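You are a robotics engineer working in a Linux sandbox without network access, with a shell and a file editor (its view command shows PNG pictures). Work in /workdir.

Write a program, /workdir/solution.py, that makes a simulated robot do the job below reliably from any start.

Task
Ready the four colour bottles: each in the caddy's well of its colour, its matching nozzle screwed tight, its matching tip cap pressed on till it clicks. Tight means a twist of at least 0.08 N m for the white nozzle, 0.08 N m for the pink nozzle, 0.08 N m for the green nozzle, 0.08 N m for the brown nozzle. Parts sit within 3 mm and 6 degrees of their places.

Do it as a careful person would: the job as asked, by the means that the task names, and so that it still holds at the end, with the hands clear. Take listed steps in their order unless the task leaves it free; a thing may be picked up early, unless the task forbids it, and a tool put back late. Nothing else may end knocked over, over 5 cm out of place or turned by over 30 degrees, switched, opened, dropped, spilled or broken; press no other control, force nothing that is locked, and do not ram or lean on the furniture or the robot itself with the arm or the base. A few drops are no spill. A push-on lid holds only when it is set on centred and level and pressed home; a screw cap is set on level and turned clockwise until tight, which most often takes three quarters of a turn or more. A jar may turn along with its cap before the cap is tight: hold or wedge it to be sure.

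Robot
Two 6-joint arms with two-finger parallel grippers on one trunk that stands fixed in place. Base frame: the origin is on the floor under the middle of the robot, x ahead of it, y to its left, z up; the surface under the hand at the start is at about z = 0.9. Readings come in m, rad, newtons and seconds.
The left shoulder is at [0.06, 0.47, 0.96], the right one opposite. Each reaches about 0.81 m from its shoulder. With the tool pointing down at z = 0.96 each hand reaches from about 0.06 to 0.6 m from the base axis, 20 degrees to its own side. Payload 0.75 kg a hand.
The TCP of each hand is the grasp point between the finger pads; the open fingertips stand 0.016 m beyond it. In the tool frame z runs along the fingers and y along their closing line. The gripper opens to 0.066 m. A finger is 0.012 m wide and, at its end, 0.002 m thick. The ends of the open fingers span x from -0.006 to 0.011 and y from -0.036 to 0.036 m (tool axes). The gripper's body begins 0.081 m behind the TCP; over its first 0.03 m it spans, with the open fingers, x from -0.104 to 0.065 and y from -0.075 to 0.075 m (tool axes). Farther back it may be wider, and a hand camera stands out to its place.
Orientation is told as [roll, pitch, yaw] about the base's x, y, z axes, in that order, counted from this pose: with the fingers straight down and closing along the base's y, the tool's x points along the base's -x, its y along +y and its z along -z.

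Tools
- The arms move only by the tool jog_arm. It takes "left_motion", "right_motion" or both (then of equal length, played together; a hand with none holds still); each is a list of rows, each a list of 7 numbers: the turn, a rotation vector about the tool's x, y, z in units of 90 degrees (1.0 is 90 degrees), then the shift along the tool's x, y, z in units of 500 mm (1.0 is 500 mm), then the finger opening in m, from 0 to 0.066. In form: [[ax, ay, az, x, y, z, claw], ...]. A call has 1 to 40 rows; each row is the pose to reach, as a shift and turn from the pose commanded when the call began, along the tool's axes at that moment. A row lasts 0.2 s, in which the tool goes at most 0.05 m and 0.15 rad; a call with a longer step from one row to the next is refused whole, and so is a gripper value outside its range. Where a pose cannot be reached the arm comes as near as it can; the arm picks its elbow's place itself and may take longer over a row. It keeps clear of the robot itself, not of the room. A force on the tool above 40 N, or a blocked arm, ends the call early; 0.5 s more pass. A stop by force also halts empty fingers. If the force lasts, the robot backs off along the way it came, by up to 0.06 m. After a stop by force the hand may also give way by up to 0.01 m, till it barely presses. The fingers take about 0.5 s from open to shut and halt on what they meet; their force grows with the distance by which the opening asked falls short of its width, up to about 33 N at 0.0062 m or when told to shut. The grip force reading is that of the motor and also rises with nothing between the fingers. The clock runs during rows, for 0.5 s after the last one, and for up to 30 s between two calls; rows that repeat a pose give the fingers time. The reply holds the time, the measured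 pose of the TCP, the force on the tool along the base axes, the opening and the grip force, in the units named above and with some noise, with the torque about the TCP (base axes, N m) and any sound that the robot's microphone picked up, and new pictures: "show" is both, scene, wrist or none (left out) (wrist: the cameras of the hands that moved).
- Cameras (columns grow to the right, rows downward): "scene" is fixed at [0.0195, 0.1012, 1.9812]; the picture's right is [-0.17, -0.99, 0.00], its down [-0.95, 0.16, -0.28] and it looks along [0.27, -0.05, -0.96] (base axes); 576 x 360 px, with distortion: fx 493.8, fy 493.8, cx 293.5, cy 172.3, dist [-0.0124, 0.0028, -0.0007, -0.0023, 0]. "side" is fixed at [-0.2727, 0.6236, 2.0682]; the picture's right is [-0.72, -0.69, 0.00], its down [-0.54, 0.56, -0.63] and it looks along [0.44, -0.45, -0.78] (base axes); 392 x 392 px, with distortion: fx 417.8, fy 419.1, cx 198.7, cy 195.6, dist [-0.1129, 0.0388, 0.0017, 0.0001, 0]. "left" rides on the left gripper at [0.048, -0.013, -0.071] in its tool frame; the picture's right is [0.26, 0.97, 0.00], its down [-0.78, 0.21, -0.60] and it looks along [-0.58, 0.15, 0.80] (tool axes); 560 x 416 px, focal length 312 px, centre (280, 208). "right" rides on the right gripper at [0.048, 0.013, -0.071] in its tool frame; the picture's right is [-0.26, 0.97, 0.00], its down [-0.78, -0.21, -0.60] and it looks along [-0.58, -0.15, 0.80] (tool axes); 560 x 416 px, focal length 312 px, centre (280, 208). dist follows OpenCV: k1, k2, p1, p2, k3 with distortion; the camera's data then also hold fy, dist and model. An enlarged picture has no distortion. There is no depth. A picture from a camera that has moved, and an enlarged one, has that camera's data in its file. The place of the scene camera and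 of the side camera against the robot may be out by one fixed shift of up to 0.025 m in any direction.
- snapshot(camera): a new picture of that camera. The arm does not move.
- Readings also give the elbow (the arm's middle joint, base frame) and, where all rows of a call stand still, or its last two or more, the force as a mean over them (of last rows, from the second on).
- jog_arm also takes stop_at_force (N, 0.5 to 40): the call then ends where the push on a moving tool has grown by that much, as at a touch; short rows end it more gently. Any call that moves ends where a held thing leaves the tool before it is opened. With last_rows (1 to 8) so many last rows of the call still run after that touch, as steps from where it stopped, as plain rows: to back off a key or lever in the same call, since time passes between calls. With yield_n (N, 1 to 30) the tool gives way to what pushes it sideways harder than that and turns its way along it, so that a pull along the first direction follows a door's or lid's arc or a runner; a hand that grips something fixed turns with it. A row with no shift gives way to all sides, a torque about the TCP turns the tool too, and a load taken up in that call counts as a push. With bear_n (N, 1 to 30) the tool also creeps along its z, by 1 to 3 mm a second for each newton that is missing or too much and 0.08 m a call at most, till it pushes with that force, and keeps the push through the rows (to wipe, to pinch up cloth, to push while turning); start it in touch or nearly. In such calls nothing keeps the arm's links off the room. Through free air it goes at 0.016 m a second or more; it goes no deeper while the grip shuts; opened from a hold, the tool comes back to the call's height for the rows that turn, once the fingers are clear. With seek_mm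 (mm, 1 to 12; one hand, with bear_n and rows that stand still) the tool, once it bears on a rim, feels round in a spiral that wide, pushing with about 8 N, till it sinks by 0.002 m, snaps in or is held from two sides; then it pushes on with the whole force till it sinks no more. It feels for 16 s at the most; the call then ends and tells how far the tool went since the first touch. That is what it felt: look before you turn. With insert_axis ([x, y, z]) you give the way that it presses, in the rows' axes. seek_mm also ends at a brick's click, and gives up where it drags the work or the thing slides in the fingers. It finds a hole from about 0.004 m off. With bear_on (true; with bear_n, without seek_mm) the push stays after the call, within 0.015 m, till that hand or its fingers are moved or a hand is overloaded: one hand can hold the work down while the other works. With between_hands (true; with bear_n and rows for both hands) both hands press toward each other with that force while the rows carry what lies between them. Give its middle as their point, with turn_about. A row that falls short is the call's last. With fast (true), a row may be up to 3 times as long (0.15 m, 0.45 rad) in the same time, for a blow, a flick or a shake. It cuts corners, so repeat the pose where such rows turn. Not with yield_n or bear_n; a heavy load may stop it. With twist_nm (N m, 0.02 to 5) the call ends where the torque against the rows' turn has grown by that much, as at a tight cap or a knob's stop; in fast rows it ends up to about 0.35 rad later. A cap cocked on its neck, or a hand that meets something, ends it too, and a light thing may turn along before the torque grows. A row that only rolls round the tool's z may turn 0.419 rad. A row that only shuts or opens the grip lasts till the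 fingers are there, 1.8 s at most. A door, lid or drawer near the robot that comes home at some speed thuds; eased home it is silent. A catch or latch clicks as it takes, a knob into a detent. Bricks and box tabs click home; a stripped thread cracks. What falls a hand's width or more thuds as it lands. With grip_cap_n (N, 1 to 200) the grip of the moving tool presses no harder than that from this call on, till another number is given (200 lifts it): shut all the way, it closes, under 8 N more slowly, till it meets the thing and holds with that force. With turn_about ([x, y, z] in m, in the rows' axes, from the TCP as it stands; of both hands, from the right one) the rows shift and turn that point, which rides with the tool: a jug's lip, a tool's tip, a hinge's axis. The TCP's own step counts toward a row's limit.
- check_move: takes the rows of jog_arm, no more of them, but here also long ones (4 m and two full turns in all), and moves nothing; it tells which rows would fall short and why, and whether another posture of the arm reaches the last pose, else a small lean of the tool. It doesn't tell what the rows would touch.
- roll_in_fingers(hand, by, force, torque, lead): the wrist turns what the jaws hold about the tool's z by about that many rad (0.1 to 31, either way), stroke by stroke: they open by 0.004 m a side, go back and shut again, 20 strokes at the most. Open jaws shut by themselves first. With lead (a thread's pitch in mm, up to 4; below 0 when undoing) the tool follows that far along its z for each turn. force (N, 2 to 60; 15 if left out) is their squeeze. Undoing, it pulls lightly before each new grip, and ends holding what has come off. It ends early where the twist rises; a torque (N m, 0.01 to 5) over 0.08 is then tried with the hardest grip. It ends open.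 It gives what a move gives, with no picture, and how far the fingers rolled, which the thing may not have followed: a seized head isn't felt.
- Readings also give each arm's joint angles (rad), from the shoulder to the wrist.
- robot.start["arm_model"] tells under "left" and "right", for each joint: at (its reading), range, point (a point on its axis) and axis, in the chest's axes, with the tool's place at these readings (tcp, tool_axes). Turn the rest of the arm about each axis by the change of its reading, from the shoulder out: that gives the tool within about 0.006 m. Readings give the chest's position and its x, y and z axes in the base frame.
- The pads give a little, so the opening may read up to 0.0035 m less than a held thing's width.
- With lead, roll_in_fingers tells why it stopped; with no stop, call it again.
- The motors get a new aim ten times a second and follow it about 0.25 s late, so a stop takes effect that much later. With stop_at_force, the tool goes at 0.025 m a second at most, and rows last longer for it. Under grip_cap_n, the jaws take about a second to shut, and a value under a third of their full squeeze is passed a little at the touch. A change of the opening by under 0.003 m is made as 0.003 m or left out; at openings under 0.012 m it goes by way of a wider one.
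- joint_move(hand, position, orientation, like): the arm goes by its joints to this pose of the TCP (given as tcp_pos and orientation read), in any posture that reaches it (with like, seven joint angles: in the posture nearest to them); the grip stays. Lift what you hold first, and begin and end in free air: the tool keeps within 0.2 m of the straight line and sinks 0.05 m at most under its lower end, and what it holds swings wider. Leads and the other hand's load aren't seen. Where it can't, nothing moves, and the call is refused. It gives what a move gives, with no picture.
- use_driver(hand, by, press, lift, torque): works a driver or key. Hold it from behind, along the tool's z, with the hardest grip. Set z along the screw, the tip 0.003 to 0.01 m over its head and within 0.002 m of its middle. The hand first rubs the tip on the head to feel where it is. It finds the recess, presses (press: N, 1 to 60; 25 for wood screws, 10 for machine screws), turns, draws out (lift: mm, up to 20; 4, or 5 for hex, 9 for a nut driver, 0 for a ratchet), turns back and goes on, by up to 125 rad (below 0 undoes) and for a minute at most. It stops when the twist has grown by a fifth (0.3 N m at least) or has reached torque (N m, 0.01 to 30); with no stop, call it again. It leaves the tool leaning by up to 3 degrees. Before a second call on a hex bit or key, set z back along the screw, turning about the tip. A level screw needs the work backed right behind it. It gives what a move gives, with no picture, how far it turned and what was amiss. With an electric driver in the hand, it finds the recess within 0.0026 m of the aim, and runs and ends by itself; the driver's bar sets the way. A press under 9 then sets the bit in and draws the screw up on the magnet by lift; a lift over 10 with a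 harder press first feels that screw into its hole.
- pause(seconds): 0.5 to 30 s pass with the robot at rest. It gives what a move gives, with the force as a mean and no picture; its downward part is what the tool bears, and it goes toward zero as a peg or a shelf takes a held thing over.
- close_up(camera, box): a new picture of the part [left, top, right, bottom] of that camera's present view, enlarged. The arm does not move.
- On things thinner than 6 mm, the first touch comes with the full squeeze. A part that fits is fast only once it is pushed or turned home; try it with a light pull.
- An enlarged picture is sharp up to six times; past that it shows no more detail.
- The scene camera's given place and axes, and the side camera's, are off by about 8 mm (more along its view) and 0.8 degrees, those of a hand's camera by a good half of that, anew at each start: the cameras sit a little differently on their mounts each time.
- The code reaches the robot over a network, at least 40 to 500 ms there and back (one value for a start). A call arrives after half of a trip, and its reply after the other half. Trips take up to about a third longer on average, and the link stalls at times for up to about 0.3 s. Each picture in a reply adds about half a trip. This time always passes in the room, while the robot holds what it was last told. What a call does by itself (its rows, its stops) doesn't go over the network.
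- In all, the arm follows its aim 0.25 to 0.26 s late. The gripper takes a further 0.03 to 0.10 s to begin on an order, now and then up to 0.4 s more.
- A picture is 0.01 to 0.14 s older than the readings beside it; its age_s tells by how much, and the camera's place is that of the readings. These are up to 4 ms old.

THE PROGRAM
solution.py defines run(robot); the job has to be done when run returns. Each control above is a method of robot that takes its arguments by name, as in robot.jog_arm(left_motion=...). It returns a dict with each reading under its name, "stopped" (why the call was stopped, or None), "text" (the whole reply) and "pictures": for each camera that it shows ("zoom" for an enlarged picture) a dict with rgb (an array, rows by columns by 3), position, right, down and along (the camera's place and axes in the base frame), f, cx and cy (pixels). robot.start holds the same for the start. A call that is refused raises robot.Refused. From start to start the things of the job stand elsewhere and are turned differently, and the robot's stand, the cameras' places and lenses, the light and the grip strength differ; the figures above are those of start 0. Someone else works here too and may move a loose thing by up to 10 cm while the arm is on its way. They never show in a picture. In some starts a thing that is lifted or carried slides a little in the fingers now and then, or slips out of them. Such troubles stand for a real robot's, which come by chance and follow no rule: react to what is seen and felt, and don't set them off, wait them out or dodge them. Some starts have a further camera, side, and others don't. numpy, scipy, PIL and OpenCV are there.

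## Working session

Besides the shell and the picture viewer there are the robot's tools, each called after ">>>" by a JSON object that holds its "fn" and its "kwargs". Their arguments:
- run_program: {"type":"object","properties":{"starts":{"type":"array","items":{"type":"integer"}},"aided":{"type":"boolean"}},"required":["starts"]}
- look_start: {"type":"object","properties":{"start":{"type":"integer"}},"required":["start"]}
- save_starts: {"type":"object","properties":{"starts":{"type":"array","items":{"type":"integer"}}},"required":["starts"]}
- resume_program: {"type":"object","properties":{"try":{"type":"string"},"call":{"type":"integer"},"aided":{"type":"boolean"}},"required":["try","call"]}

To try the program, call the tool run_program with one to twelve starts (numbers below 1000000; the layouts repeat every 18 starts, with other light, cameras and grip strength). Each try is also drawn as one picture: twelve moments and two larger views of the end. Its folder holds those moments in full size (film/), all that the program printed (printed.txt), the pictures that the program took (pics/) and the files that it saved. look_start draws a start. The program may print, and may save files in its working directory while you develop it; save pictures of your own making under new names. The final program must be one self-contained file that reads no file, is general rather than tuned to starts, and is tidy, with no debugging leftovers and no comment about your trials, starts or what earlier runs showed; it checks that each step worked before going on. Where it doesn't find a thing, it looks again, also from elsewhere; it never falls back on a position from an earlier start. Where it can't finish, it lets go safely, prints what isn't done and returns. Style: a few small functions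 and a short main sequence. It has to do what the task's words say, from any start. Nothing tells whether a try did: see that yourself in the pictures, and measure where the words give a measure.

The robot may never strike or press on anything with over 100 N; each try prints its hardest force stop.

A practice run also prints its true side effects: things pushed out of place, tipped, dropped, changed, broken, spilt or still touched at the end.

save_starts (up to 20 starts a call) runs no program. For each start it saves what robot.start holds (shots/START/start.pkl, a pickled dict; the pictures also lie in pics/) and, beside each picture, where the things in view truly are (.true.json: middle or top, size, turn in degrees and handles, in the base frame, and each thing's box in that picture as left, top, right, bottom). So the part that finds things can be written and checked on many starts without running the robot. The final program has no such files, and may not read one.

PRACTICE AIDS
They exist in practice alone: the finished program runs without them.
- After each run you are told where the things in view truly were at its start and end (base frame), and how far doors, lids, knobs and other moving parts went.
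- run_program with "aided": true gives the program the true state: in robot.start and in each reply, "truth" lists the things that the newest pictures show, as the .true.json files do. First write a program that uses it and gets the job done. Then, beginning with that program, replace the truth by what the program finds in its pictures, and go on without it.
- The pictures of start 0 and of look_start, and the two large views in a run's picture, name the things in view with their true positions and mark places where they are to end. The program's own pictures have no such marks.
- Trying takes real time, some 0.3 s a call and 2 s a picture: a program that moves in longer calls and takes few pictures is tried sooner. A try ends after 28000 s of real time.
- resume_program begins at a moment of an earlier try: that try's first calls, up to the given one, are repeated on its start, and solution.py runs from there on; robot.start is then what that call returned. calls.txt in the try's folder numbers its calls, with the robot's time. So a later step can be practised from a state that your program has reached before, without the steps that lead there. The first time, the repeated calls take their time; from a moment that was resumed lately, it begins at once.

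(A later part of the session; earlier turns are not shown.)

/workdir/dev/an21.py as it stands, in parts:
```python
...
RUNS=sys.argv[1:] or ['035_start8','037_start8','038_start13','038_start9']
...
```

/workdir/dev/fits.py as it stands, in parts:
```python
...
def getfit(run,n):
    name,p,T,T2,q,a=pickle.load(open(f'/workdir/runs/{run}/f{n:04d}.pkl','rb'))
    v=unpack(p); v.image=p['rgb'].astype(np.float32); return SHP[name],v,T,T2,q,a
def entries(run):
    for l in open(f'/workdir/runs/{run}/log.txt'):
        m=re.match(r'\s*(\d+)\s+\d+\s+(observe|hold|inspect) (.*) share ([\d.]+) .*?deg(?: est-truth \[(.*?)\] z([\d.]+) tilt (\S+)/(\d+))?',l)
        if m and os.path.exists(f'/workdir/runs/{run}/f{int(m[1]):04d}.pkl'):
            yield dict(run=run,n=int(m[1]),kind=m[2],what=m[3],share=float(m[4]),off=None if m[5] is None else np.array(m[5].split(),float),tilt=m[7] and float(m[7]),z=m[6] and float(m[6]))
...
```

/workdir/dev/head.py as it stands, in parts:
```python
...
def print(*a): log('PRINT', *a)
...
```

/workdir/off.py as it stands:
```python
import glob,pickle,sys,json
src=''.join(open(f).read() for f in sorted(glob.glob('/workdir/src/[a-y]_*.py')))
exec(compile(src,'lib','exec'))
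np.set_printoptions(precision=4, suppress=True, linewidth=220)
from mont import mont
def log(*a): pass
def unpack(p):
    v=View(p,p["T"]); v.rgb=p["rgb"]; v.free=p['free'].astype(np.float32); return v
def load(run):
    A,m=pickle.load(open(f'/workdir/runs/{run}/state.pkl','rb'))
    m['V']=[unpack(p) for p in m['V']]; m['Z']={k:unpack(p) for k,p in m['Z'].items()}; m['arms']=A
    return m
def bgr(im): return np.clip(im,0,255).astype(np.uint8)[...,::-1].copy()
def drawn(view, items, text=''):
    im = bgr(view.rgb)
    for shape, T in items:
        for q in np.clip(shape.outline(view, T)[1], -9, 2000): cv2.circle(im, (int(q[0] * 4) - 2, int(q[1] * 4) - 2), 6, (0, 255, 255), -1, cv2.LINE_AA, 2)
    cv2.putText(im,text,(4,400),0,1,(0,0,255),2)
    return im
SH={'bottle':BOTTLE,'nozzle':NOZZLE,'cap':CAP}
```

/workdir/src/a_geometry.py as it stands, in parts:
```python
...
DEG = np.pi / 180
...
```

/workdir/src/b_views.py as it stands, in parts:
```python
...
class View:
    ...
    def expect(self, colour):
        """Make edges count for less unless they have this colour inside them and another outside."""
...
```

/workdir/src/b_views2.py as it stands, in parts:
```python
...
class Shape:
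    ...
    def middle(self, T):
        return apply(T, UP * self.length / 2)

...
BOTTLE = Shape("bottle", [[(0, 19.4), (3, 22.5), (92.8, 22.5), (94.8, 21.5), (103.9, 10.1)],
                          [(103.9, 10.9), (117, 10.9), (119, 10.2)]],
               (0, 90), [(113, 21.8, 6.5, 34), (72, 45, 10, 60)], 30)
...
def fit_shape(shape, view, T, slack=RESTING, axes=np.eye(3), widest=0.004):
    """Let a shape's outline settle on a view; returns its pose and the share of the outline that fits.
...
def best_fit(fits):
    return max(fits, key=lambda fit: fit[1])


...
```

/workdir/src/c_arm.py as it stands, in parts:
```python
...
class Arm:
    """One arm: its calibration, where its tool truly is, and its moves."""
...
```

View /workdir/v/m.png

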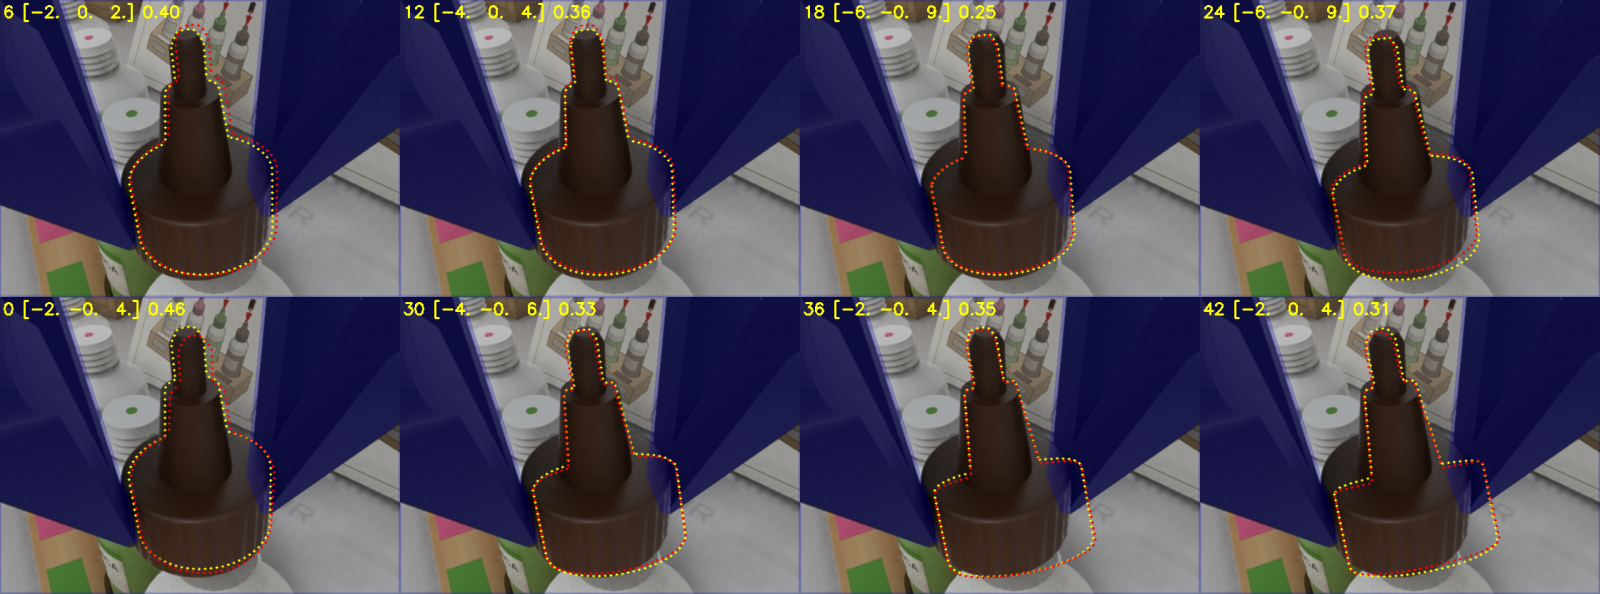

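```bash
cd /workdir/dev; cat > an20.py <<'E'
from an21 import *
for run in RUNS:
  C=None
  for e in entries(run):
    if e['kind']!='hold': continue
    sh,v,T,T2,q,a=getfit(run,e['n']); axes=a[1]
    if sh is not BOTTLE: v.expect(e['what'].split()[0])
    F,s=best_fit(fit_shape(sh,v,P,(.03,.1,.03,.003,.001,.003),axes,w) for w in (.001,.004) for P in (T,T2))
    arm=Arm(type('R',(),dict(start=pickle.load(open('../shots/8/start.pkl','rb')))),'right')
    d=axes.T@(sh.middle(F)-sh.middle(T))*1e3; ax=axes.T@F[:3,2]; ax0=axes.T@T[:3,2]
    if norm(d)>1.8 or abs(d[1])>.35 or s<.8: print(run[:3],e['n'],e['what'],'%.2f'%s,'moved',d.round(1),'turn y %.1f'%(np.cross(ax0,ax)[1]/DEG),'out of plane %.1f > %.1f'%(ax0[1]/DEG,ax[1]/DEG),'gravity',(-axes[2]).round(1))
E
python3 an20.py | sed 's/  */ /g'
```

```text
035 145 green bottle 0.91 moved [ 1. -0.4 0.5] turn y 0.0 out of plane 0.0 > 0.1 gravity [0.7 0. 0.7]
035 149 green bottle 0.91 moved [2.5 0.1 1.1] turn y 0.3 out of plane -0.0 > 0.4 gravity [0.7 0. 0.7]
035 174 pink bottle 0.93 moved [ 2. -0.4 0.1] turn y 0.4 out of plane -0.0 > 0.2 gravity [ 0.7 -0. 0.7]
035 335 green nozzle 0.99 moved [ 4.7 0.3 -1.6] turn y -1.2 out of plane -0.0 > -0.1 gravity [-0.7 -0. 0.7]
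035 732 green tip cap 1.00 moved [0.5 0.4 1.8] turn y -0.6 out of plane 0.0 > -0.2 gravity [ 0.7 -0. 0.7]
035 768 green tip cap 0.76 moved [-1.8 0.6 -4.3] turn y -0.2 out of plane -0.0 > 0.3 gravity [ 0.4 -0. 0.9]
035 770 green tip cap 0.49 moved [ 4.7 0.3 13.9] turn y -13.0 out of plane -0.2 > -0.4 gravity [0.5 0. 0.8]
035 781 green tip cap 0.38 moved [-2.7 0.3 12.8] turn y -14.2 out of plane -0.4 > -2.3 gravity [0.4 0. 0.9]
037 519 white nozzle 0.94 moved [1.8 0.6 1.6] turn y -0.5 out of plane 0.1 > -0.1 gravity [ 0.7 -0. 0.7]
037 634 brown tip cap 0.84 moved [-0.3 0.4 -0.1] turn y 0.8 out of plane 0.0 > 0.1 gravity [1. 0. 0.]
038 231 brown nozzle 1.00 moved [ 0.3 -1.2 -2.1] turn y -0.5 out of plane -0.0 > -0.1 gravity [0.3 0. 1. ]
038 234 brown nozzle 1.01 moved [0.2 2.1 0.2] turn y -0.1 out of plane -0.1 > -0.2 gravity [ 0.2 -0. 1. ]
038 313 brown nozzle 0.48 moved [-0.6 -0.4 -1.2] turn y 5.5 out of plane 0.0 > -1.9 gravity [0.6 0.2 0.7]
038 316 brown nozzle 0.69 moved [ -1.4 -0.2 -10.5] turn y 35.5 out of plane -0.5 > -0.4 gravity [-0.9 -0. 0.3]
038 420 green nozzle 1.01 moved [ 1.2 0.1 -1.8] turn y 1.3 out of plane -0.0 > -0.0 gravity [0. 0.3 1. ]
038 558 pink nozzle 0.86 moved [1.1 0.4 7. ] turn y 1.4 out of plane -0.0 > 0.2 gravity [-0.2 0.3 0.9]
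038 561 pink nozzle 0.99 moved [-0.2 -0.6 1.5] turn y -6.1 out of plane -0.2 > -0.5 gravity [-0.1 -0. 1. ]
038 586 pink nozzle 1.00 moved [-0.7 0.5 1.1] turn y -0.0 out of plane 0.0 > -0.0 gravity [0.8 0. 0.6]
038 588 pink nozzle 1.00 moved [ 2.1 -0.6 0.7] turn y 0.3 out of plane -0.0 > -0.1 gravity [0.5 0. 0.9]
038 650 pink nozzle 1.00 moved [ 0.2 -0.2 1.8] turn y 1.8 out of plane -0.0 > -0.9 gravity [-0.6 -0. 0.8]
038 712 pink nozzle 1.00 moved [-1.8 -0.5 2.2] turn y 1.1 out of plane -0.0 > -0.6 gravity [-0.6 0. 0.8]
038 745 pink nozzle 1.00 moved [-0.9 1.4 0.9] turn y -0.3 out of plane 0.1 > 0.4 gravity [ 0.7 -0. 0.7]
038 813 pink nozzle 0.96 moved [0.1 0.7 1.1] turn y 0.1 out of plane -0.0 > 0.0 gravity [ 0.7 -0. 0.7]
038 906 white nozzle 0.96 moved [-0.5 1. 0.5] turn y -3.6 out of plane 0.1 > 0.5 gravity [ 0.7 -0. 0.7]
038 933 white nozzle 0.83 moved [0.1 0.1 2.1] turn y 0.4 out of plane -0.0 > 0.5 gravity [-0.3 -0. 1. ]
038 1029 brown tip cap 0.98 moved [-0.3 0.4 2.8] turn y -0.2 out of plane -0.1 > -0.7 gravity [ 1. 0. -0.]
038 1041 brown tip cap 0.93 moved [-1.5 0.5 0.3] turn y -14.4 out of plane -0.4 > -0.3 gravity [ 1. 0. -0.]
038 1088 brown tip cap 0.99 moved [-0. -0.5 -2. ] turn y 0.1 out of plane -0.0 > -0.0 gravity [ 0. -0. 1.]
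038 1091 brown tip cap 0.93 moved [-0. 1.4 2.1] turn y 0.4 out of plane 0.0 > -0.7 gravity [ 1. -0. 0.]
038 1110 brown tip cap 0.70 moved [ 2.6 0.7 -6.3] turn y -20.0 out of plane -0.5 > -0.4 gravity [1. 0. 0.]
038 1137 green tip cap 1.00 moved [ 0.5 -0.5 0.3] turn y 0.2 out of plane -0.0 > -0.2 gravity [-1. 0. -0.]
038 1163 pink tip cap 1.01 moved [ 0.3 -0.7 -0.3] turn y 0.4 out of plane 0.0 > -0.5 gravity [ 0.5 -0. 0.9]
038 1182 pink tip cap 0.96 moved [-2. -0.4 1.7] turn y 5.7 out of plane -0.8 > -0.4 gravity [-0.9 0. 0.4]
038 1203 pink tip cap 1.00 moved [-2.3 -0.1 2.7] turn y 7.9 out of plane -0.7 > -0.3 gravity [-0.9 0. 0.4]
038 1247 pink tip cap 0.99 moved [-0.6 0.5 -0.2] turn y -0.5 out of plane 0.0 > -0.1 gravity [ 0.3 -0. 1. ]
038 1250 pink tip cap 1.01 moved [ 3.5 -0.8 -3.6] turn y 9.2 out of plane -0.2 > 1.2 gravity [-1. 0. 0.2]
038 152 green bottle 0.98 moved [-0.4 -0.6 -0. ] turn y -0.7 out of plane 0.1 > 0.2 gravity [ 0.7 -0. 0.7]
038 204 white bottle 0.97 moved [0. 0.4 0.1] turn y 0.3 out of plane -0.3 > -0.2 gravity [0.5 0. 0.9]
038 373 green nozzle 1.00 moved [-0.9 -0.2 1.8] turn y 1.1 out of plane 0.0 > -0.2 gravity [ 0.6 -0. 0.8]
038 485 pink nozzle 0.98 moved [-1.3 0.4 0.5] turn y 0.1 out of plane 0.0 > 0.1 gravity [ 0. -0.3 1. ]
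038 489 pink nozzle 0.98 moved [-0.6 -0.6 0.2] turn y 0.0 out of plane 0.1 > 0.0 gravity [-1. -0. 0.]
038 596 white nozzle 1.00 moved [-1.9 0.3 0.1] turn y -0.3 out of plane 0.0 > 0.3 gravity [0.5 0. 0.9]
038 796 pink tip cap 1.01 moved [-0.4 0.4 0.8] turn y 0.6 out of plane -0.0 > -0.3 gravity [ 0.5 -0. 0.9]
038 799 pink tip cap 1.01 moved [ 0.7 -0.4 -0.6] turn y 1.5 out of plane -0.1 > -0.3 gravity [ 0.5 -0. 0.9]
038 829 pink tip cap 1.00 moved [ 0.1 -0.6 0.2] turn y 0.3 out of plane -0.1 > -0.1 gravity [-1. 0. -0.]
```

```bash
cd /workdir; ls; wc -l src/*.py dev/*.py; cat build.sh
```

```text
__pycache__
build.sh
dev
layouts.pkl
lg.sh
mont.py
off.py
old
pics
plot.py
poses.pkl
reach.py
runs
shots
solution.py
src
start0
tools_truth.py
v
   153 src/a_geometry.py
   238 src/b_views.py
   161 src/b_views2.py
   144 src/c_arm.py
    72 src/e_maps.py
   251 src/f_scene.py
   204 src/g_calib.py
   294 src/h_job.py
    11 src/z_main.py
    22 dev/an1.py
    31 dev/an10.py
    14 dev/an11.py
    23 dev/an12.py
    16 dev/an13.py
    17 dev/an14.py
    20 dev/an15.py
    34 dev/an16.py
    11 dev/an17.py
    22 dev/an18.py
    13 dev/an19.py
    37 dev/an2.py
    11 dev/an20.py
    43 dev/an21.py
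    13 dev/an22.py
    24 dev/an3.py
     6 dev/an4.py
    44 dev/an5.py
    63 dev/an6.py
    40 dev/an7.py
    14 dev/an8.py
    12 dev/an9.py
    64 dev/base.py
    25 dev/e1.py
    10 dev/e10.py
    33 dev/e11.py
    14 dev/e12.py
    12 dev/e2.py
    13 dev/e3.py
    26 dev/e4.py
     6 dev/e5.py
    19 dev/e6.py
    13 dev/e7.py
    20 dev/e8.py
    32 dev/e9.py
    39 dev/fing.py
    47 dev/fit.py
    20 dev/fits.py
   102 dev/head.py
     9 dev/m1.py
    54 dev/ph.py
    52 dev/prof.py
    11 dev/setup.py
     6 dev/sub.py
    38 dev/t1.py
    29 dev/x1.py
    24 dev/x2.py
    11 dev/x3.py
    36 dev/x4.py
    12 dev/x5.py
    24 dev/x6.py
  2859 total
#!/bin/bash
# build.sh experiment.py... : library + development helpers + the experiment;  build.sh : the final program
cd /workdir
if [ $# = 0 ]; then cat src/*.py > solution.py; else cat src/*.py dev/head.py "$@" > solution.py; fi
python3 -m py_compile solution.py; python3 -m pyflakes solution.py 2>/dev/null | grep -i "undefined" ; true
```

```bash
cd /workdir; cat src/a_geometry.py src/b_views.py src/b_views2.py
```

```text
"""Ready four colour bottles: bottles into the caddy, nozzles screwed tight, tip caps clicked on.

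Each hand is first calibrated on its own fingers and on the caddy. Things are found by fitting
their shapes to the pictures of the hand cameras, and are looked at again before and after each step.
Lengths are in m, angles in rad, poses are 4 x 4 matrices in the base frame.
"""
import copy
import itertools

import cv2
import numpy as np
from numpy.linalg import inv, norm
from scipy.optimize import least_squares
from scipy.spatial.transform import Rotation

X, Y, UP = np.eye(3)
DEG = np.pi / 180
COLOURS = ("white", "pink", "green", "brown")
TABLE = 0.9


class Trouble(Exception):
    """A step did not work out."""


class Stopped(Trouble):
    """The robot ended a move early."""


# ---------------------------------------------------------------- geometry

def unit(v):
    return np.asarray(v, float) / norm(v, axis=-1, keepdims=True)


def turn(vector):
    return cv2.Rodrigues(np.asarray(vector, float))[0]


def rotvec(R):
    return Rotation.from_matrix(R).as_rotvec()


def pose(R=np.eye(3), p=(0, 0, 0)):
    T = np.eye(4)
    T[:3, :3], T[:3, 3] = R, p
    return T


def apply(T, points):
    return np.asarray(points) @ T[:3, :3].T + T[:3, 3]


def shifted(T, by):
    return pose(T[:3, :3], T[:3, 3] + by)


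def nudged(T, step):
    """T turned by step[:3] about its own origin and shifted by step[3:]."""
    return pose(turn(step[:3]) @ T[:3, :3], T[:3, 3] + step[3:])


def between(A, B):
    """The step that nudges A into B."""
    return np.r_[rotvec(B[:3, :3] @ A[:3, :3].T), B[:3, 3] - A[:3, 3]]


def line(A, B, step, arc):
    """Poses from A (left out) to B, no farther apart than this step and arc."""
    way = between(A, B)
    count = int(max(norm(way[:3]) / arc, norm(way[3:]) / step)) + 1
    return [nudged(A, way * k / count) for k in range(1, count + 1)]


def angle(a, b):
    return np.arccos(np.clip(unit(a) @ unit(b), -1, 1))


def heading(azimuth):
    return np.array([np.cos(azimuth), np.sin(azimuth), 0])


def azimuth_of(v):
    return np.arctan2(v[1], v[0])


def frame(axis, p=(0, 0, 0)):
    """A pose whose z is the given axis."""
    z = unit(axis)
    x = unit(np.cross(Y if abs(z[1]) < 0.9 else X, z))
    return pose(np.stack([x, np.cross(z, x), z], 1), p)


def leaning(azimuth, tilt, roll=0.0):
    """Axes of a tool whose fingers lean from straight down toward the azimuth."""
    return turn(UP * azimuth) @ turn(Y * (np.pi - tilt)) @ turn(UP * roll)


# ---------------------------------------------------------------- kinematics

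UPPER_ARM, FOREARM, HAND = np.array([0.0596, 0, 0.3]), 0.3, 0.1997
LOWEST = np.array([-1.9, -1.815, 0.5, -3.054, 0.15, -3.054])
HIGHEST = np.array([1.9, 1.221, 3.106, 3.054, 2.199, 3.054])
STIFFNESS = np.array([43, 250, 235, 67, 80, 16])


def forward(shoulder, q, links=False):
    """The tool's pose at these joint angles; with links, also the elbow and the wrist."""
    upper = turn(UP * q[0]) @ turn(Y * q[1])
    fore = upper @ turn(Y * q[2])
    R = fore @ turn(UP * q[3]) @ turn(Y * q[4]) @ turn(UP * q[5])
    elbow = shoulder + upper @ UPPER_ARM
    wrist = elbow + fore[:, 2] * FOREARM
    T = pose(R, wrist + R[:, 2] * HAND)
    return (T, elbow, wrist) if links else T


def inverse(shoulder, T):
    """Joint angles for a pose, with the wrist bent forward; the arm is stretched out if the pose is too far."""
    wrist = T[:3, 3] - T[:3, 2] * HAND - shoulder
    upper, crank = norm(UPPER_ARM), np.arctan2(UPPER_ARM[0], UPPER_ARM[2])
    bend = (wrist @ wrist - upper ** 2 - FOREARM ** 2) / (2 * upper * FOREARM)
    bend, swing = np.arccos(np.clip(bend, -1, 1)), np.arctan2(wrist[1], wrist[0])
    lift = (np.arctan2(norm(wrist[:2]), wrist[2]) - crank
            - np.arctan2(FOREARM * np.sin(bend), upper + FOREARM * np.cos(bend)))
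    M = (turn(UP * swing) @ turn(Y * (lift + bend + crank))).T @ T[:3, :3]
    return np.array([swing, lift, bend + crank, np.arctan2(M[1, 2], M[0, 2]),
                     np.arccos(np.clip(M[2, 2], -1, 1)), np.arctan2(M[2, 1], -M[2, 0])])


def leeway(q):
    """How far the joints stay from their limits and from a straight elbow or wrist."""
    return min((q - LOWEST).min(), (HIGHEST - q).min())


def sag(shoulder, q):
    """How far the soft joints hang below their command under the arm's own weight."""
    T, elbow, wrist = forward(shoulder, q, links=True)
    ahead = heading(q[0])
    hand = (T[:3, :3] @ [-0.01, 0, 0.08]) * 0.7
    at_elbow = (wrist - elbow) * 1.075 + hand
    at_shoulder = (elbow - shoulder) * 2.0 + at_elbow
    torque = 9.81 * np.cross(hand, -UP)
    roll = unit(wrist - elbow)
    pitch = turn(roll * q[3]) @ np.cross(UP, ahead)
    return np.array([0, 0.030 * at_shoulder @ ahead, 0.034 * at_elbow @ ahead,
                     0.015 * torque @ roll, 0.012 * torque @ pitch, 0])


def windup(shoulder, q, force):
    """How far the commands must lead the soft joints for the tool to push with this force."""
    slopes = [forward(shoulder, q + step)[:3, 3] - forward(shoulder, q)[:3, 3] for step in np.eye(6) * 1e-4]
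    return np.dot(slopes, force) * 1e4 / STIFFNESS


# ---------------------------------------------------------------- pictures and edge fitting

def camera_pose(picture):
    axes = np.stack([picture["right"], picture["down"], picture["along"]], 1)
    return pose(Rotation.from_matrix(axes).as_matrix(), picture["position"])


class View:
    """A picture, the pose of its camera, and the pixels that no finger hides."""

    def __init__(self, picture, T, gains=1.0):
        self.image = cv2.GaussianBlur(np.asarray(picture["rgb"] * gains, np.float32), (0, 0), 0.7)
        self.f, self.centre, self.T = picture["f"], np.array([picture["cx"], picture["cy"]]), T
        self.free = np.ones(self.image.shape[:2], np.float32)
        self.free[:2] = self.free[-2:] = self.free[:, :2] = self.free[:, -2:] = 0
        self.inside = self.outside = np.ones_like(self.free)

    def project(self, points, T=None):
        T = self.T if T is None else T
        local = (np.asarray(points) - T[:3, 3]) @ T[:3, :3]
        return self.centre + self.f * local[..., :2] / np.maximum(local[..., 2:], 0.005)

    def hit(self, pixel, height):
        """Where the ray through a pixel meets the level plane at this height."""
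        ray = self.T[:3, :3] @ np.r_[(np.asarray(pixel) - self.centre) / self.f, 1]
        return self.T[:3, 3] + ray * (height - self.T[2, 3]) / min(ray[2], -1e-6)

    def hide(self, points):
        """Mark what lies behind the hull of these points as hidden."""
        hull = cv2.convexHull(np.clip(self.project(points), -2e4, 2e4).astype(np.int32))
        cv2.fillConvexPoly(self.free, hull, 0)
        cv2.polylines(self.free, [hull], True, 0, int(3 + self.f / 200))

    def sees(self, pixels):
        return sample(self.free, pixels) > 0.99

    def expect(self, colour):
        """Make edges count for less unless they have this colour inside them and another outside."""
        soft = cv2.GaussianBlur(self.image, (0, 0), 1)
        light, a, b = np.moveaxis(tones(soft), -1, 0)
        if colour == "white":
            self.inside = 0.3 + 0.7 * np.exp(-(a * a + b * b) / 0.2)
        else:
            own = np.minimum(2 * likeness(soft, colour), 1).astype(np.float32)
            self.inside, self.outside = np.maximum(own, np.clip((1.95 - light) / 0.15, 0.3, 1)), 1 - 0.6 * own

    def fitness(self, pixels, across):
        return sample(self.inside, pixels - across) * sample(self.outside, pixels + across)

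    def normals(self, points, tangents, T=None):
        pixels = self.project(points, T)
        along = unit(self.project(points + 1e-5 * tangents, T) - pixels + 1e-12)
        return pixels, along[:, ::-1] * [-1, 1]

    def edges(self, pixels, normals, reach):
        """The likeliest colour edge across each outline point: its pixel and its strength."""
        steps = np.arange(-reach - 1, reach + 1.01, 0.5)
        spots = pixels[:, None] + steps[:, None] * normals[:, None]
        profile = sum(sample(self.image, spots + side * normals[:, None, ::-1] * [-1, 1]) for side in (-1.5, 0, 1.5)) / 3
        slope = norm(profile[:, 2:] - profile[:, :-2], axis=-1)
        before, here, after = slope[:, :-2], slope[:, 1:-1], slope[:, 2:]
        strength = here * (here >= before) * (here >= after) * self.fitness(spots[:, 2:-2], 5 * normals[:, None])
        best = np.arange(len(pixels)), (strength * np.exp(-(steps[2:-2] / reach) ** 2)).argmax(1)
        a, b, c = before[best], here[best], after[best]
        offset = steps[2:-2][best[1]] + 0.5 * np.clip(0.5 * (a - c) / np.minimum(a - 2 * b + c, -1e-6), -1, 1)
        found = pixels + offset[:, None] * normals
        return found, b * (strength[best] > 0) * self.sees(found)


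def sample(image, pixels):
    """The image's values at pixel positions; zero outside it."""
    flat = np.asarray(pixels, np.float32).reshape(-1, 2) - 0.5
    grid = np.resize(flat, (-(-len(flat) // 512), 512, 2))
    values = cv2.remap(image, grid, None, cv2.INTER_LINEAR).reshape(-1, *image.shape[2:])
    return values[:len(flat)].reshape(*np.shape(pixels)[:-1], *image.shape[2:])


def tones(rgb):
    """Brightness, red against green, and green against blue; the light only shifts these."""
    logs = np.log(np.asarray(rgb, np.float32) + 8)
    return logs @ np.array([[0.17, 2, 0], [0.17, -2, 1.5], [0.17, 0, -1.5]], np.float32)


def grey_gains(views):
    """Factors for red, green and blue that make the table in these views grey."""
    pixels = np.vstack([view.image[::4, ::4].reshape(-1, 3) for view in views])
    light, a, b = tones(pixels).T
    table = pixels[(light > np.median(light)) & (np.hypot(a, b) < 0.35) & (pixels.max(1) < 245)]
    return np.median(table.mean(1, keepdims=True) / table, 0) if len(table) else np.ones(3)


def solve(residuals, size, scale):
    return least_squares(residuals, np.zeros(size), loss="cauchy", f_scale=scale, x_scale=0.01, max_nfev=8).x


class Trace:
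    """Outline points of a shape, and the edges found for them in one view."""

    def __init__(self, view, points, pixels, normals, reach, weakest=4):
        found, strength = view.edges(pixels, normals, reach)
        keep = strength > weakest
        self.view, self.shown, self.strength = view, int(view.sees(pixels).sum()), strength[keep]
        self.points, self.found, self.normals = points[keep], found[keep], normals[keep]

    def misses(self, T, camera=None):
        """Distances in pixels between those edges and the shape at pose T."""
        return ((self.view.project(apply(T, self.points), camera) - self.found) * self.normals).sum(1)


def trace_edges(view, T, points, tangents, reach, camera=None, weakest=4):
    return Trace(view, points, *view.normals(apply(T, points), tangents @ T[:3, :3].T, camera), reach, weakest)


# ---------------------------------------------------------------- the fingers

FINGER_END = np.array([0.0029, 0, 0.0163])


def finger_edges(opening):
    """Points and directions, in the tool frame, of the straight edges at the ends of both fingers."""
    lines = (([0.0049, 0.0023, 0], [0.2103, 0.4236, -1], np.linspace(0.001, 0.022, 12)),
             ([-0.0049, 0, 0], [-0.3494, 0.097, -1], np.linspace(0.001, 0.04, 16)),
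             ([-0.0049, 0, 0], [1, 0, 0], np.linspace(0.0015, 0.0085, 8)))
    points = np.vstack([FINGER_END + Y * opening / 2 + a + np.outer(t, d) for a, d, t in lines])
    tangents = np.vstack([np.tile(d, (len(t), 1)) for a, d, t in lines])
    return np.vstack([points, points * [1, -1, 1]]), np.vstack([tangents, tangents * [1, -1, 1]])


BLADE = np.array([(-4.9, 0, 0), (4.9, 0, 0), (-4.9, 2.3, 0), (4.9, 2.3, 0),
                  (-31, 7.3, -75), (-31, 11.5, -75), (16, 4.8, -53), (16, 24.7, -53)]) / 1000
KNUCKLE = np.array([(18 + 6.7 * np.cos(a), y, -64.7 + 6.7 * np.sin(a)) for a in np.arange(7) * 30 * DEG
                    for y in (7.7, 25.7)] + [(x, y, -96) for x in (-20, 25) for y in (9, 25.7)]) / 1000


def finger(block, opening, side):
    return (FINGER_END + Y * opening / 2 + block) * [1, side, 1]


def hide_fingers(view, tool, opening):
    for side, block in itertools.product((1, -1), (BLADE, KNUCKLE)):
        view.hide(apply(tool, finger(block, opening, side)))


def fit_mount(mount, shots):
    """The camera's true pose in the tool frame from (view, opening) pairs, and the share of edges that fit."""
    view, opening = shots[0]
    points, tangents = finger_edges(opening)
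    across = 5 * view.normals(points, tangents, mount)[1]
    shifts = np.array(list(itertools.product(np.arange(-0.018, 0.0181, 0.0015), repeat=3)))
    pixels, grey = view.project(points - shifts[:, None], mount), view.image.max(2)
    sides = sample(grey, pixels + across), sample(grey, pixels - across)
    contrast = np.clip(abs(sides[0] - sides[1]), 0, 60) * (np.minimum(*sides) < 80)
    step = np.r_[0, 0, 0, shifts[(contrast.sum(1) - 5e5 * (shifts ** 2).sum(1)).argmax()]]
    for reach in (8, 5, 3, 2):
        traces = [trace_edges(v, np.eye(4), *finger_edges(w), reach, nudged(mount, step), 15) for v, w in shots]

        def misses(x):
            return np.concatenate([t.misses(np.eye(4), nudged(mount, step + x)) for t in traces])

        step = step + solve(lambda x: np.r_[misses(x), 30 * (step + x)], 6, reach / 4)
    return nudged(mount, step), (abs(misses(np.zeros(6))) < 0.7).sum() / len(points) / len(shots)


# ---------------------------------------------------------------- the caddy

CADDY_SIZE, WELL_RADIUS = np.array([0.288, 0.09, 0.042]), 0.0232
WELLS = {colour: np.array([(k - 1.5) * 0.068, 0.0072, 0]) for k, colour in enumerate(COLOURS)}
LABEL_SIZE, LABEL_SHIFT = (0.048, 0.017), -0.0395 * Y
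LABEL_RGB = dict(white=(215, 208, 205), pink=(200, 95, 130), green=(100, 150, 80), brown=(88, 65, 56))


def rectangle(centre, width, depth, step):
    points, tangents = [], []
    for along, out, length, gap in ((X, Y, width, depth), (Y, X, depth, width)):
        count = round(length / step)
        for t, side in itertools.product((np.arange(count) + 0.5) / count - 0.5, (0.5, -0.5)):
            points.append(centre + along * t * length + out * side * gap)
            tangents.append(along)
    return np.array(points), np.array(tangents)


def caddy_edges():
    """Points and directions of the edges on the caddy's top, whose middle is the origin."""
    ring = np.array([heading(a) for a in np.arange(24) * 15 * DEG])
    lines = [rectangle(np.zeros(3), *CADDY_SIZE[:2], 0.0075)]
    for well in WELLS.values():
        lines += [(well + WELL_RADIUS * ring - 0.002 * UP, np.cross(UP, ring)),
                  rectangle(well + LABEL_SHIFT, *LABEL_SIZE, 0.004)]
    return [np.vstack(part) for part in zip(*lines)]


def caddy_spots():
    """Points on the caddy's top and the tones expected there."""
    spots = [((x, y, 0), (178, 138, 90)) for x in np.linspace(-0.136, 0.136, 5) for y in (-0.03, 0.005, 0.036)]
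    for colour, well in WELLS.items():
        spots += [(well + 0.012 * heading(a * DEG), (72, 52, 34)) for a in (30, 150, 270)]
        spots += [(well + LABEL_SHIFT + x * X, LABEL_RGB[colour]) for x in (-0.012, 0.012)]
    return np.array([s[0] for s in spots]), tones([s[1] for s in spots])


CADDY_EDGES, CADDY_SPOTS = caddy_edges(), caddy_spots()


def caddy_pose(x, y, yaw):
    return pose(turn(UP * yaw), (x, y, TABLE + CADDY_SIZE[2]))


def search_caddy(view, middle, span, yaws):
    """The caddy's pose within span of middle at which the colours match best."""
    spots, expected = CADDY_SPOTS
    steps = np.arange(-span, span + 1e-6, 0.006)
    places = np.array([(middle[0] + x, middle[1] + y, 0) for x in steps for y in steps])
    image, best = tones(view.image), (None, -1.0)
    for yaw in yaws:
        pixels = view.project(places[:, None] + apply(caddy_pose(0, 0, yaw), spots))
        seen = view.sees(pixels)[..., None]
        count = seen.sum(1, keepdims=True) + 1e-6
        a, b = ((t - (t * seen).sum(1, keepdims=True) / count) * seen for t in (sample(image, pixels), expected))
        match = (a * b).sum((1, 2)) / np.sqrt((a * a).sum((1, 2)) * (b * b).sum((1, 2)) + 1e-6)
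        match *= np.minimum(count.ravel() / (0.7 * len(spots)), 1)
        if match.max() > best[1]:
            best = caddy_pose(*places[match.argmax(), :2], yaw), match.max()
    return best[0]


def trace_caddy(view, caddy):
    """Let the caddy's edges settle on a view from a rough pose; returns the edges that fit, or None, and its pose."""
    settled = caddy
    for reach in (10, 7, 5, 3, 2, 1.5):
        trace = trace_edges(view, settled, *CADDY_EDGES, reach)
        if len(trace.points) < 60:
            return None, caddy
        settled = nudged(settled, solve(lambda x: trace.misses(nudged(settled, x)), 6, reach / 4))
    good = abs(trace.misses(settled)) < 0.6
    trace.points, trace.found, trace.normals = trace.points[good], trace.found[good], trace.normals[good]
    return trace if good.sum() > max(120, 0.62 * trace.shown) else None, caddy


# ---------------------------------------------------------------- bottles, nozzles and caps

class Shape:
    """A solid of revolution about z, made of convex pieces given as (height, radius) in mm.

    It can rest at the given tilts (degrees). A grip is (height, width, depth in the fingers, opening) in mm.
    Set loosely in its place it overlaps its seat by sunk, and made fast it goes deeper by draw (mm).
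    """

    def __init__(self, name, pieces, tilts=(0,), grips=(), sunk=0, draw=0):
        ring = np.array([heading(a) for a in np.arange(40) * 9 * DEG])
        self.pieces = [np.vstack([ring * r + UP * z for z, r in piece]) / 1000 for piece in pieces]
        self.name, self.tilts, self.points = name, np.array(tilts) * DEG, np.vstack(self.pieces)
        self.radius, _, self.length = self.points.max(0)
        self.grips, self.sunk, self.draw = np.array(grips) / 1000, sunk / 1000, draw / 1000
        self.drums = np.array([(p[:, 2].min(), p[:, 2].max(), p[:, 0].max()) for p in self.pieces])

    def resting(self, spot, tilt, azimuth):
        """Its pose when it rests with its middle over the spot."""
        T = pose(turn(UP * azimuth) @ turn(Y * tilt))
        return shifted(T, spot - np.r_[self.middle(T)[:2], self.foot(T)])

    def foot(self, T):
        return apply(T, self.points)[:, 2].min()

    def distance(self, T, points):
        """How far the points lie outside it."""
        local = (points - T[:3, 3]) @ T[:3, :3]
        out, z = norm(local[:, :2], axis=1), local[:, 2]
        return np.min([np.maximum(out - r, np.maximum(low - z, z - high)) for low, high, r in self.drums], 0)

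    def middle(self, T):
        return apply(T, UP * self.length / 2)

    def outline(self, view, T, count=160):
        """Points of the silhouette, their pixels and their outward normals."""
        flats = [view.project(apply(T, piece)).astype(np.float32) for piece in self.pieces]
        hulls = [cv2.convexHull(flat, returnPoints=False).ravel() for flat in flats]
        step = max(2.0, sum(cv2.arcLength(f[h], True) for f, h in zip(flats, hulls)) / count)
        found = []
        for k, (piece, flat, a) in enumerate(zip(self.pieces, flats, hulls)):
            b = np.roll(a, -1)
            marks = np.r_[0, np.cumsum(norm(flat[b] - flat[a], axis=1))]
            at = np.arange(step / 2, marks[-1], step)
            edge = np.searchsorted(marks, at) - 1
            share = ((at - marks[edge]) / np.diff(marks)[edge])[:, None]
            points = piece[a[edge]] * (1 - share) + piece[b[edge]] * share
            pixels, clear = view.project(apply(T, points)), np.ones(len(at), bool)
            for other in (f[h] for j, (f, h) in enumerate(zip(flats, hulls)) if j != k):
                clear &= np.array([cv2.pointPolygonTest(other, p, True) < -1 for p in pixels.tolist()], bool)
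            found.append((points[clear], pixels[clear], unit(flat[b] - flat[a])[edge][clear, ::-1] * [1, -1]))
        return [np.vstack(part) for part in zip(*found)]

    def hide(self, view, T):
        for piece in self.pieces:
            view.hide(apply(T, piece))


BOTTLE = Shape("bottle", [[(0, 19.4), (3, 22.5), (92.8, 22.5), (94.8, 21.5), (103.9, 10.1)],
                          [(103.9, 10.9), (117, 10.9), (119, 10.2)]],
               (0, 90), [(113, 21.8, 6.5, 34), (72, 45, 10, 60)], 30)
NOZZLE = Shape("nozzle", [[(0, 14.85), (0.3, 15), (15, 15), (15.7, 14.3)], [(15.7, 7.2), (33.7, 5.15)],
                          [(33.7, 2.96), (42.7, 2.96), (44.8, 1.83)]],
               (0, 90, 114), [(9, 30, 6, 42), (9, 30, 5, 36)], 8.3, 4.5)
CAP = Shape("tip cap", [[(0, 6.5), (16.3, 6.5), (17.3, 5.97), (19, 3)]],
            (0, 90), [(9.5, 13, 4.5, 22), (9.5, 13, 3, 18)], 9.8, 1)

RESTING = (0.02, 0.02, 0.4, 0.01, 0.01, 0.003)
SEATED = (0.02, 0.02, 0.4, 0.002, 0.002, 0.002)
ASKEW = (0.2, 0.2, 0.4, 0.01, 0.01, 0.005)
GRIPPED = (0.01, 0.1, 0.01, 0.002, 0.0003, 0.002)
K=dict(w=.2,lo=1.5,hi=5)

def fit_shape(shape, view, T, slack=RESTING, axes=np.eye(3), widest=0.004):
    """Let a shape's outline settle on a view; returns its pose and the share of the outline that fits.

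    Slack tells how far it may turn about and shift along the given axes; widest, how far edges are looked for.
    """
    middle, step = pose(p=shape.middle(T)), np.zeros(6)
    pixel = norm(shape.middle(T) - view.T[:3, 3]) / view.f

    def moved(x):
        return middle @ pose(turn(axes @ x[:3]), axes @ x[3:]) @ inv(middle) @ T

    for reach in np.r_[np.geomspace(widest, 0.0004, 6), 0.0004]:
        trace = Trace(view, *shape.outline(view, moved(step)), max(1.5, reach / pixel), K['lo'])
        sure = np.minimum((trace.strength - K['lo']) / K['hi'], 1)
        for _ in range(3):
            misses = np.array([trace.misses(moved(x)) * pixel for x in step + np.eye(7, 6, -1) * 1e-5])
            slopes = (misses[1:] - misses[0]) / 1e-5
            weighted = slopes * sure * K['w'] * (reach / 0.0004) / (reach ** 2 / 4 + 4 * misses[0] ** 2)
            step -= np.linalg.solve(weighted @ slopes.T + np.diag(np.power(slack, -2.0)),
                                    weighted @ misses[0] + step / np.square(slack))
    good = abs(trace.misses(moved(step))) < max(0.7, 0.00025 / pixel)
    return moved(step), sure[good].sum() / max(trace.shown, 30)


HUES = dict(pink=-18, brown=21, green=128, board=214)


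def likeness(rgb, colour):
    """How much (0 to 1) pixels look like the colour."""
    light, a, b = np.moveaxis(tones(rgb), -1, 0)
    if colour == "white":
        return np.exp(-(a * a + b * b) / 0.03) * np.clip((light - 2.1) / 0.2, 0, 1)
    off = np.angle((a + 1j * b) * np.exp(-1j * HUES[colour] * DEG))
    return np.exp(-(off / 0.35) ** 2) * np.clip(np.hypot(a, b) / 0.15 - 0.8, 0, 1)


def colour_of(shape, view, T):
    """The colour that the shape's lower half shows toward the camera, or None."""
    side = unit(apply(inv(T), view.T[:3, 3]) * [1, 1, 0] + 1e-9) * shape.radius * 0.8
    points = [turn(UP * a) @ side + UP * h * shape.drums[0, 1]
              for a in np.linspace(-0.9, 0.9, 9) for h in np.linspace(0.12, 0.6, 9)]
    pixels = view.project(apply(T, points))
    shown = sample(view.image, pixels)[view.sees(pixels)]
    shares = {c: likeness(shown, c).sum() / max(len(shown), 10) * (0.5 if c == "white" else 1) for c in COLOURS}
    return max(shares, key=shares.get) if max(shares.values()) > 0.2 else None


def lattice(span, step, across=X, along=Y):
    steps = np.arange(-(span // step), span // step + 1) * step
    return np.array([across * a + along * b for a in steps for b in steps])


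def rough_poses(shape, view, poses, shifts):
    """The poses, each at its best few shifts, ranked by the contrast across their outlines."""
    ranked = []
    for T in poses:
        points, _, normals = shape.outline(view, T, 50)
        pixels = view.project(apply(T, points) + shifts[:, None])
        across = normals * shape.radius / 8 * view.f / norm(shape.middle(T) - view.T[:3, 3])
        contrast = norm(sample(view.image, pixels - across) - sample(view.image, pixels + across), axis=-1)
        seen = view.sees(pixels - across) & view.sees(pixels + across)
        score = (np.sqrt(np.minimum(contrast * view.fitness(pixels, across) / 50, 1)) * seen).sum(1) / (seen.sum(1) + 15)
        for _ in range(1 + 3 // len(poses)):
            ranked.append((score.max(), shifted(T, shifts[score.argmax()])))
            score[norm(shifts - shifts[score.argmax()], axis=1) < shape.radius / 3] = 0
    return [T for score, T in sorted(ranked, key=lambda entry: -entry[0])]


def recognise(shape, view, poses, span, slack=RESTING, axes=np.eye(3), plane=(X, Y)):
    """Of these poses, shifted in a plane by up to span, the one that fits best, and the share that fits."""
    starts = []
    for T in rough_poses(shape, view, poses, lattice(span, shape.radius / 7, *plane)):
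        if len(starts) < 5 and all(len(poses) == 1 or angle(T[:3, 2], other[:3, 2]) > 0.3 for other in starts):
            starts.append(T)
    return best_fit(fit_shape(shape, view, T, slack, axes, shape.radius / 4) for T in starts)


def best_fit(fits):
    return max(fits, key=lambda fit: fit[1])


def recognise_resting(shape, view, spot, span):
    """The best fit of a shape that rests, in any of its ways, within span of a spot."""
    return best_fit(recognise(shape, view, [shape.resting(spot, tilt, azimuth * DEG)
                                            for azimuth in range(0, 360, 10 if tilt else 360)], span)
                    for tilt in shape.tilts)
```

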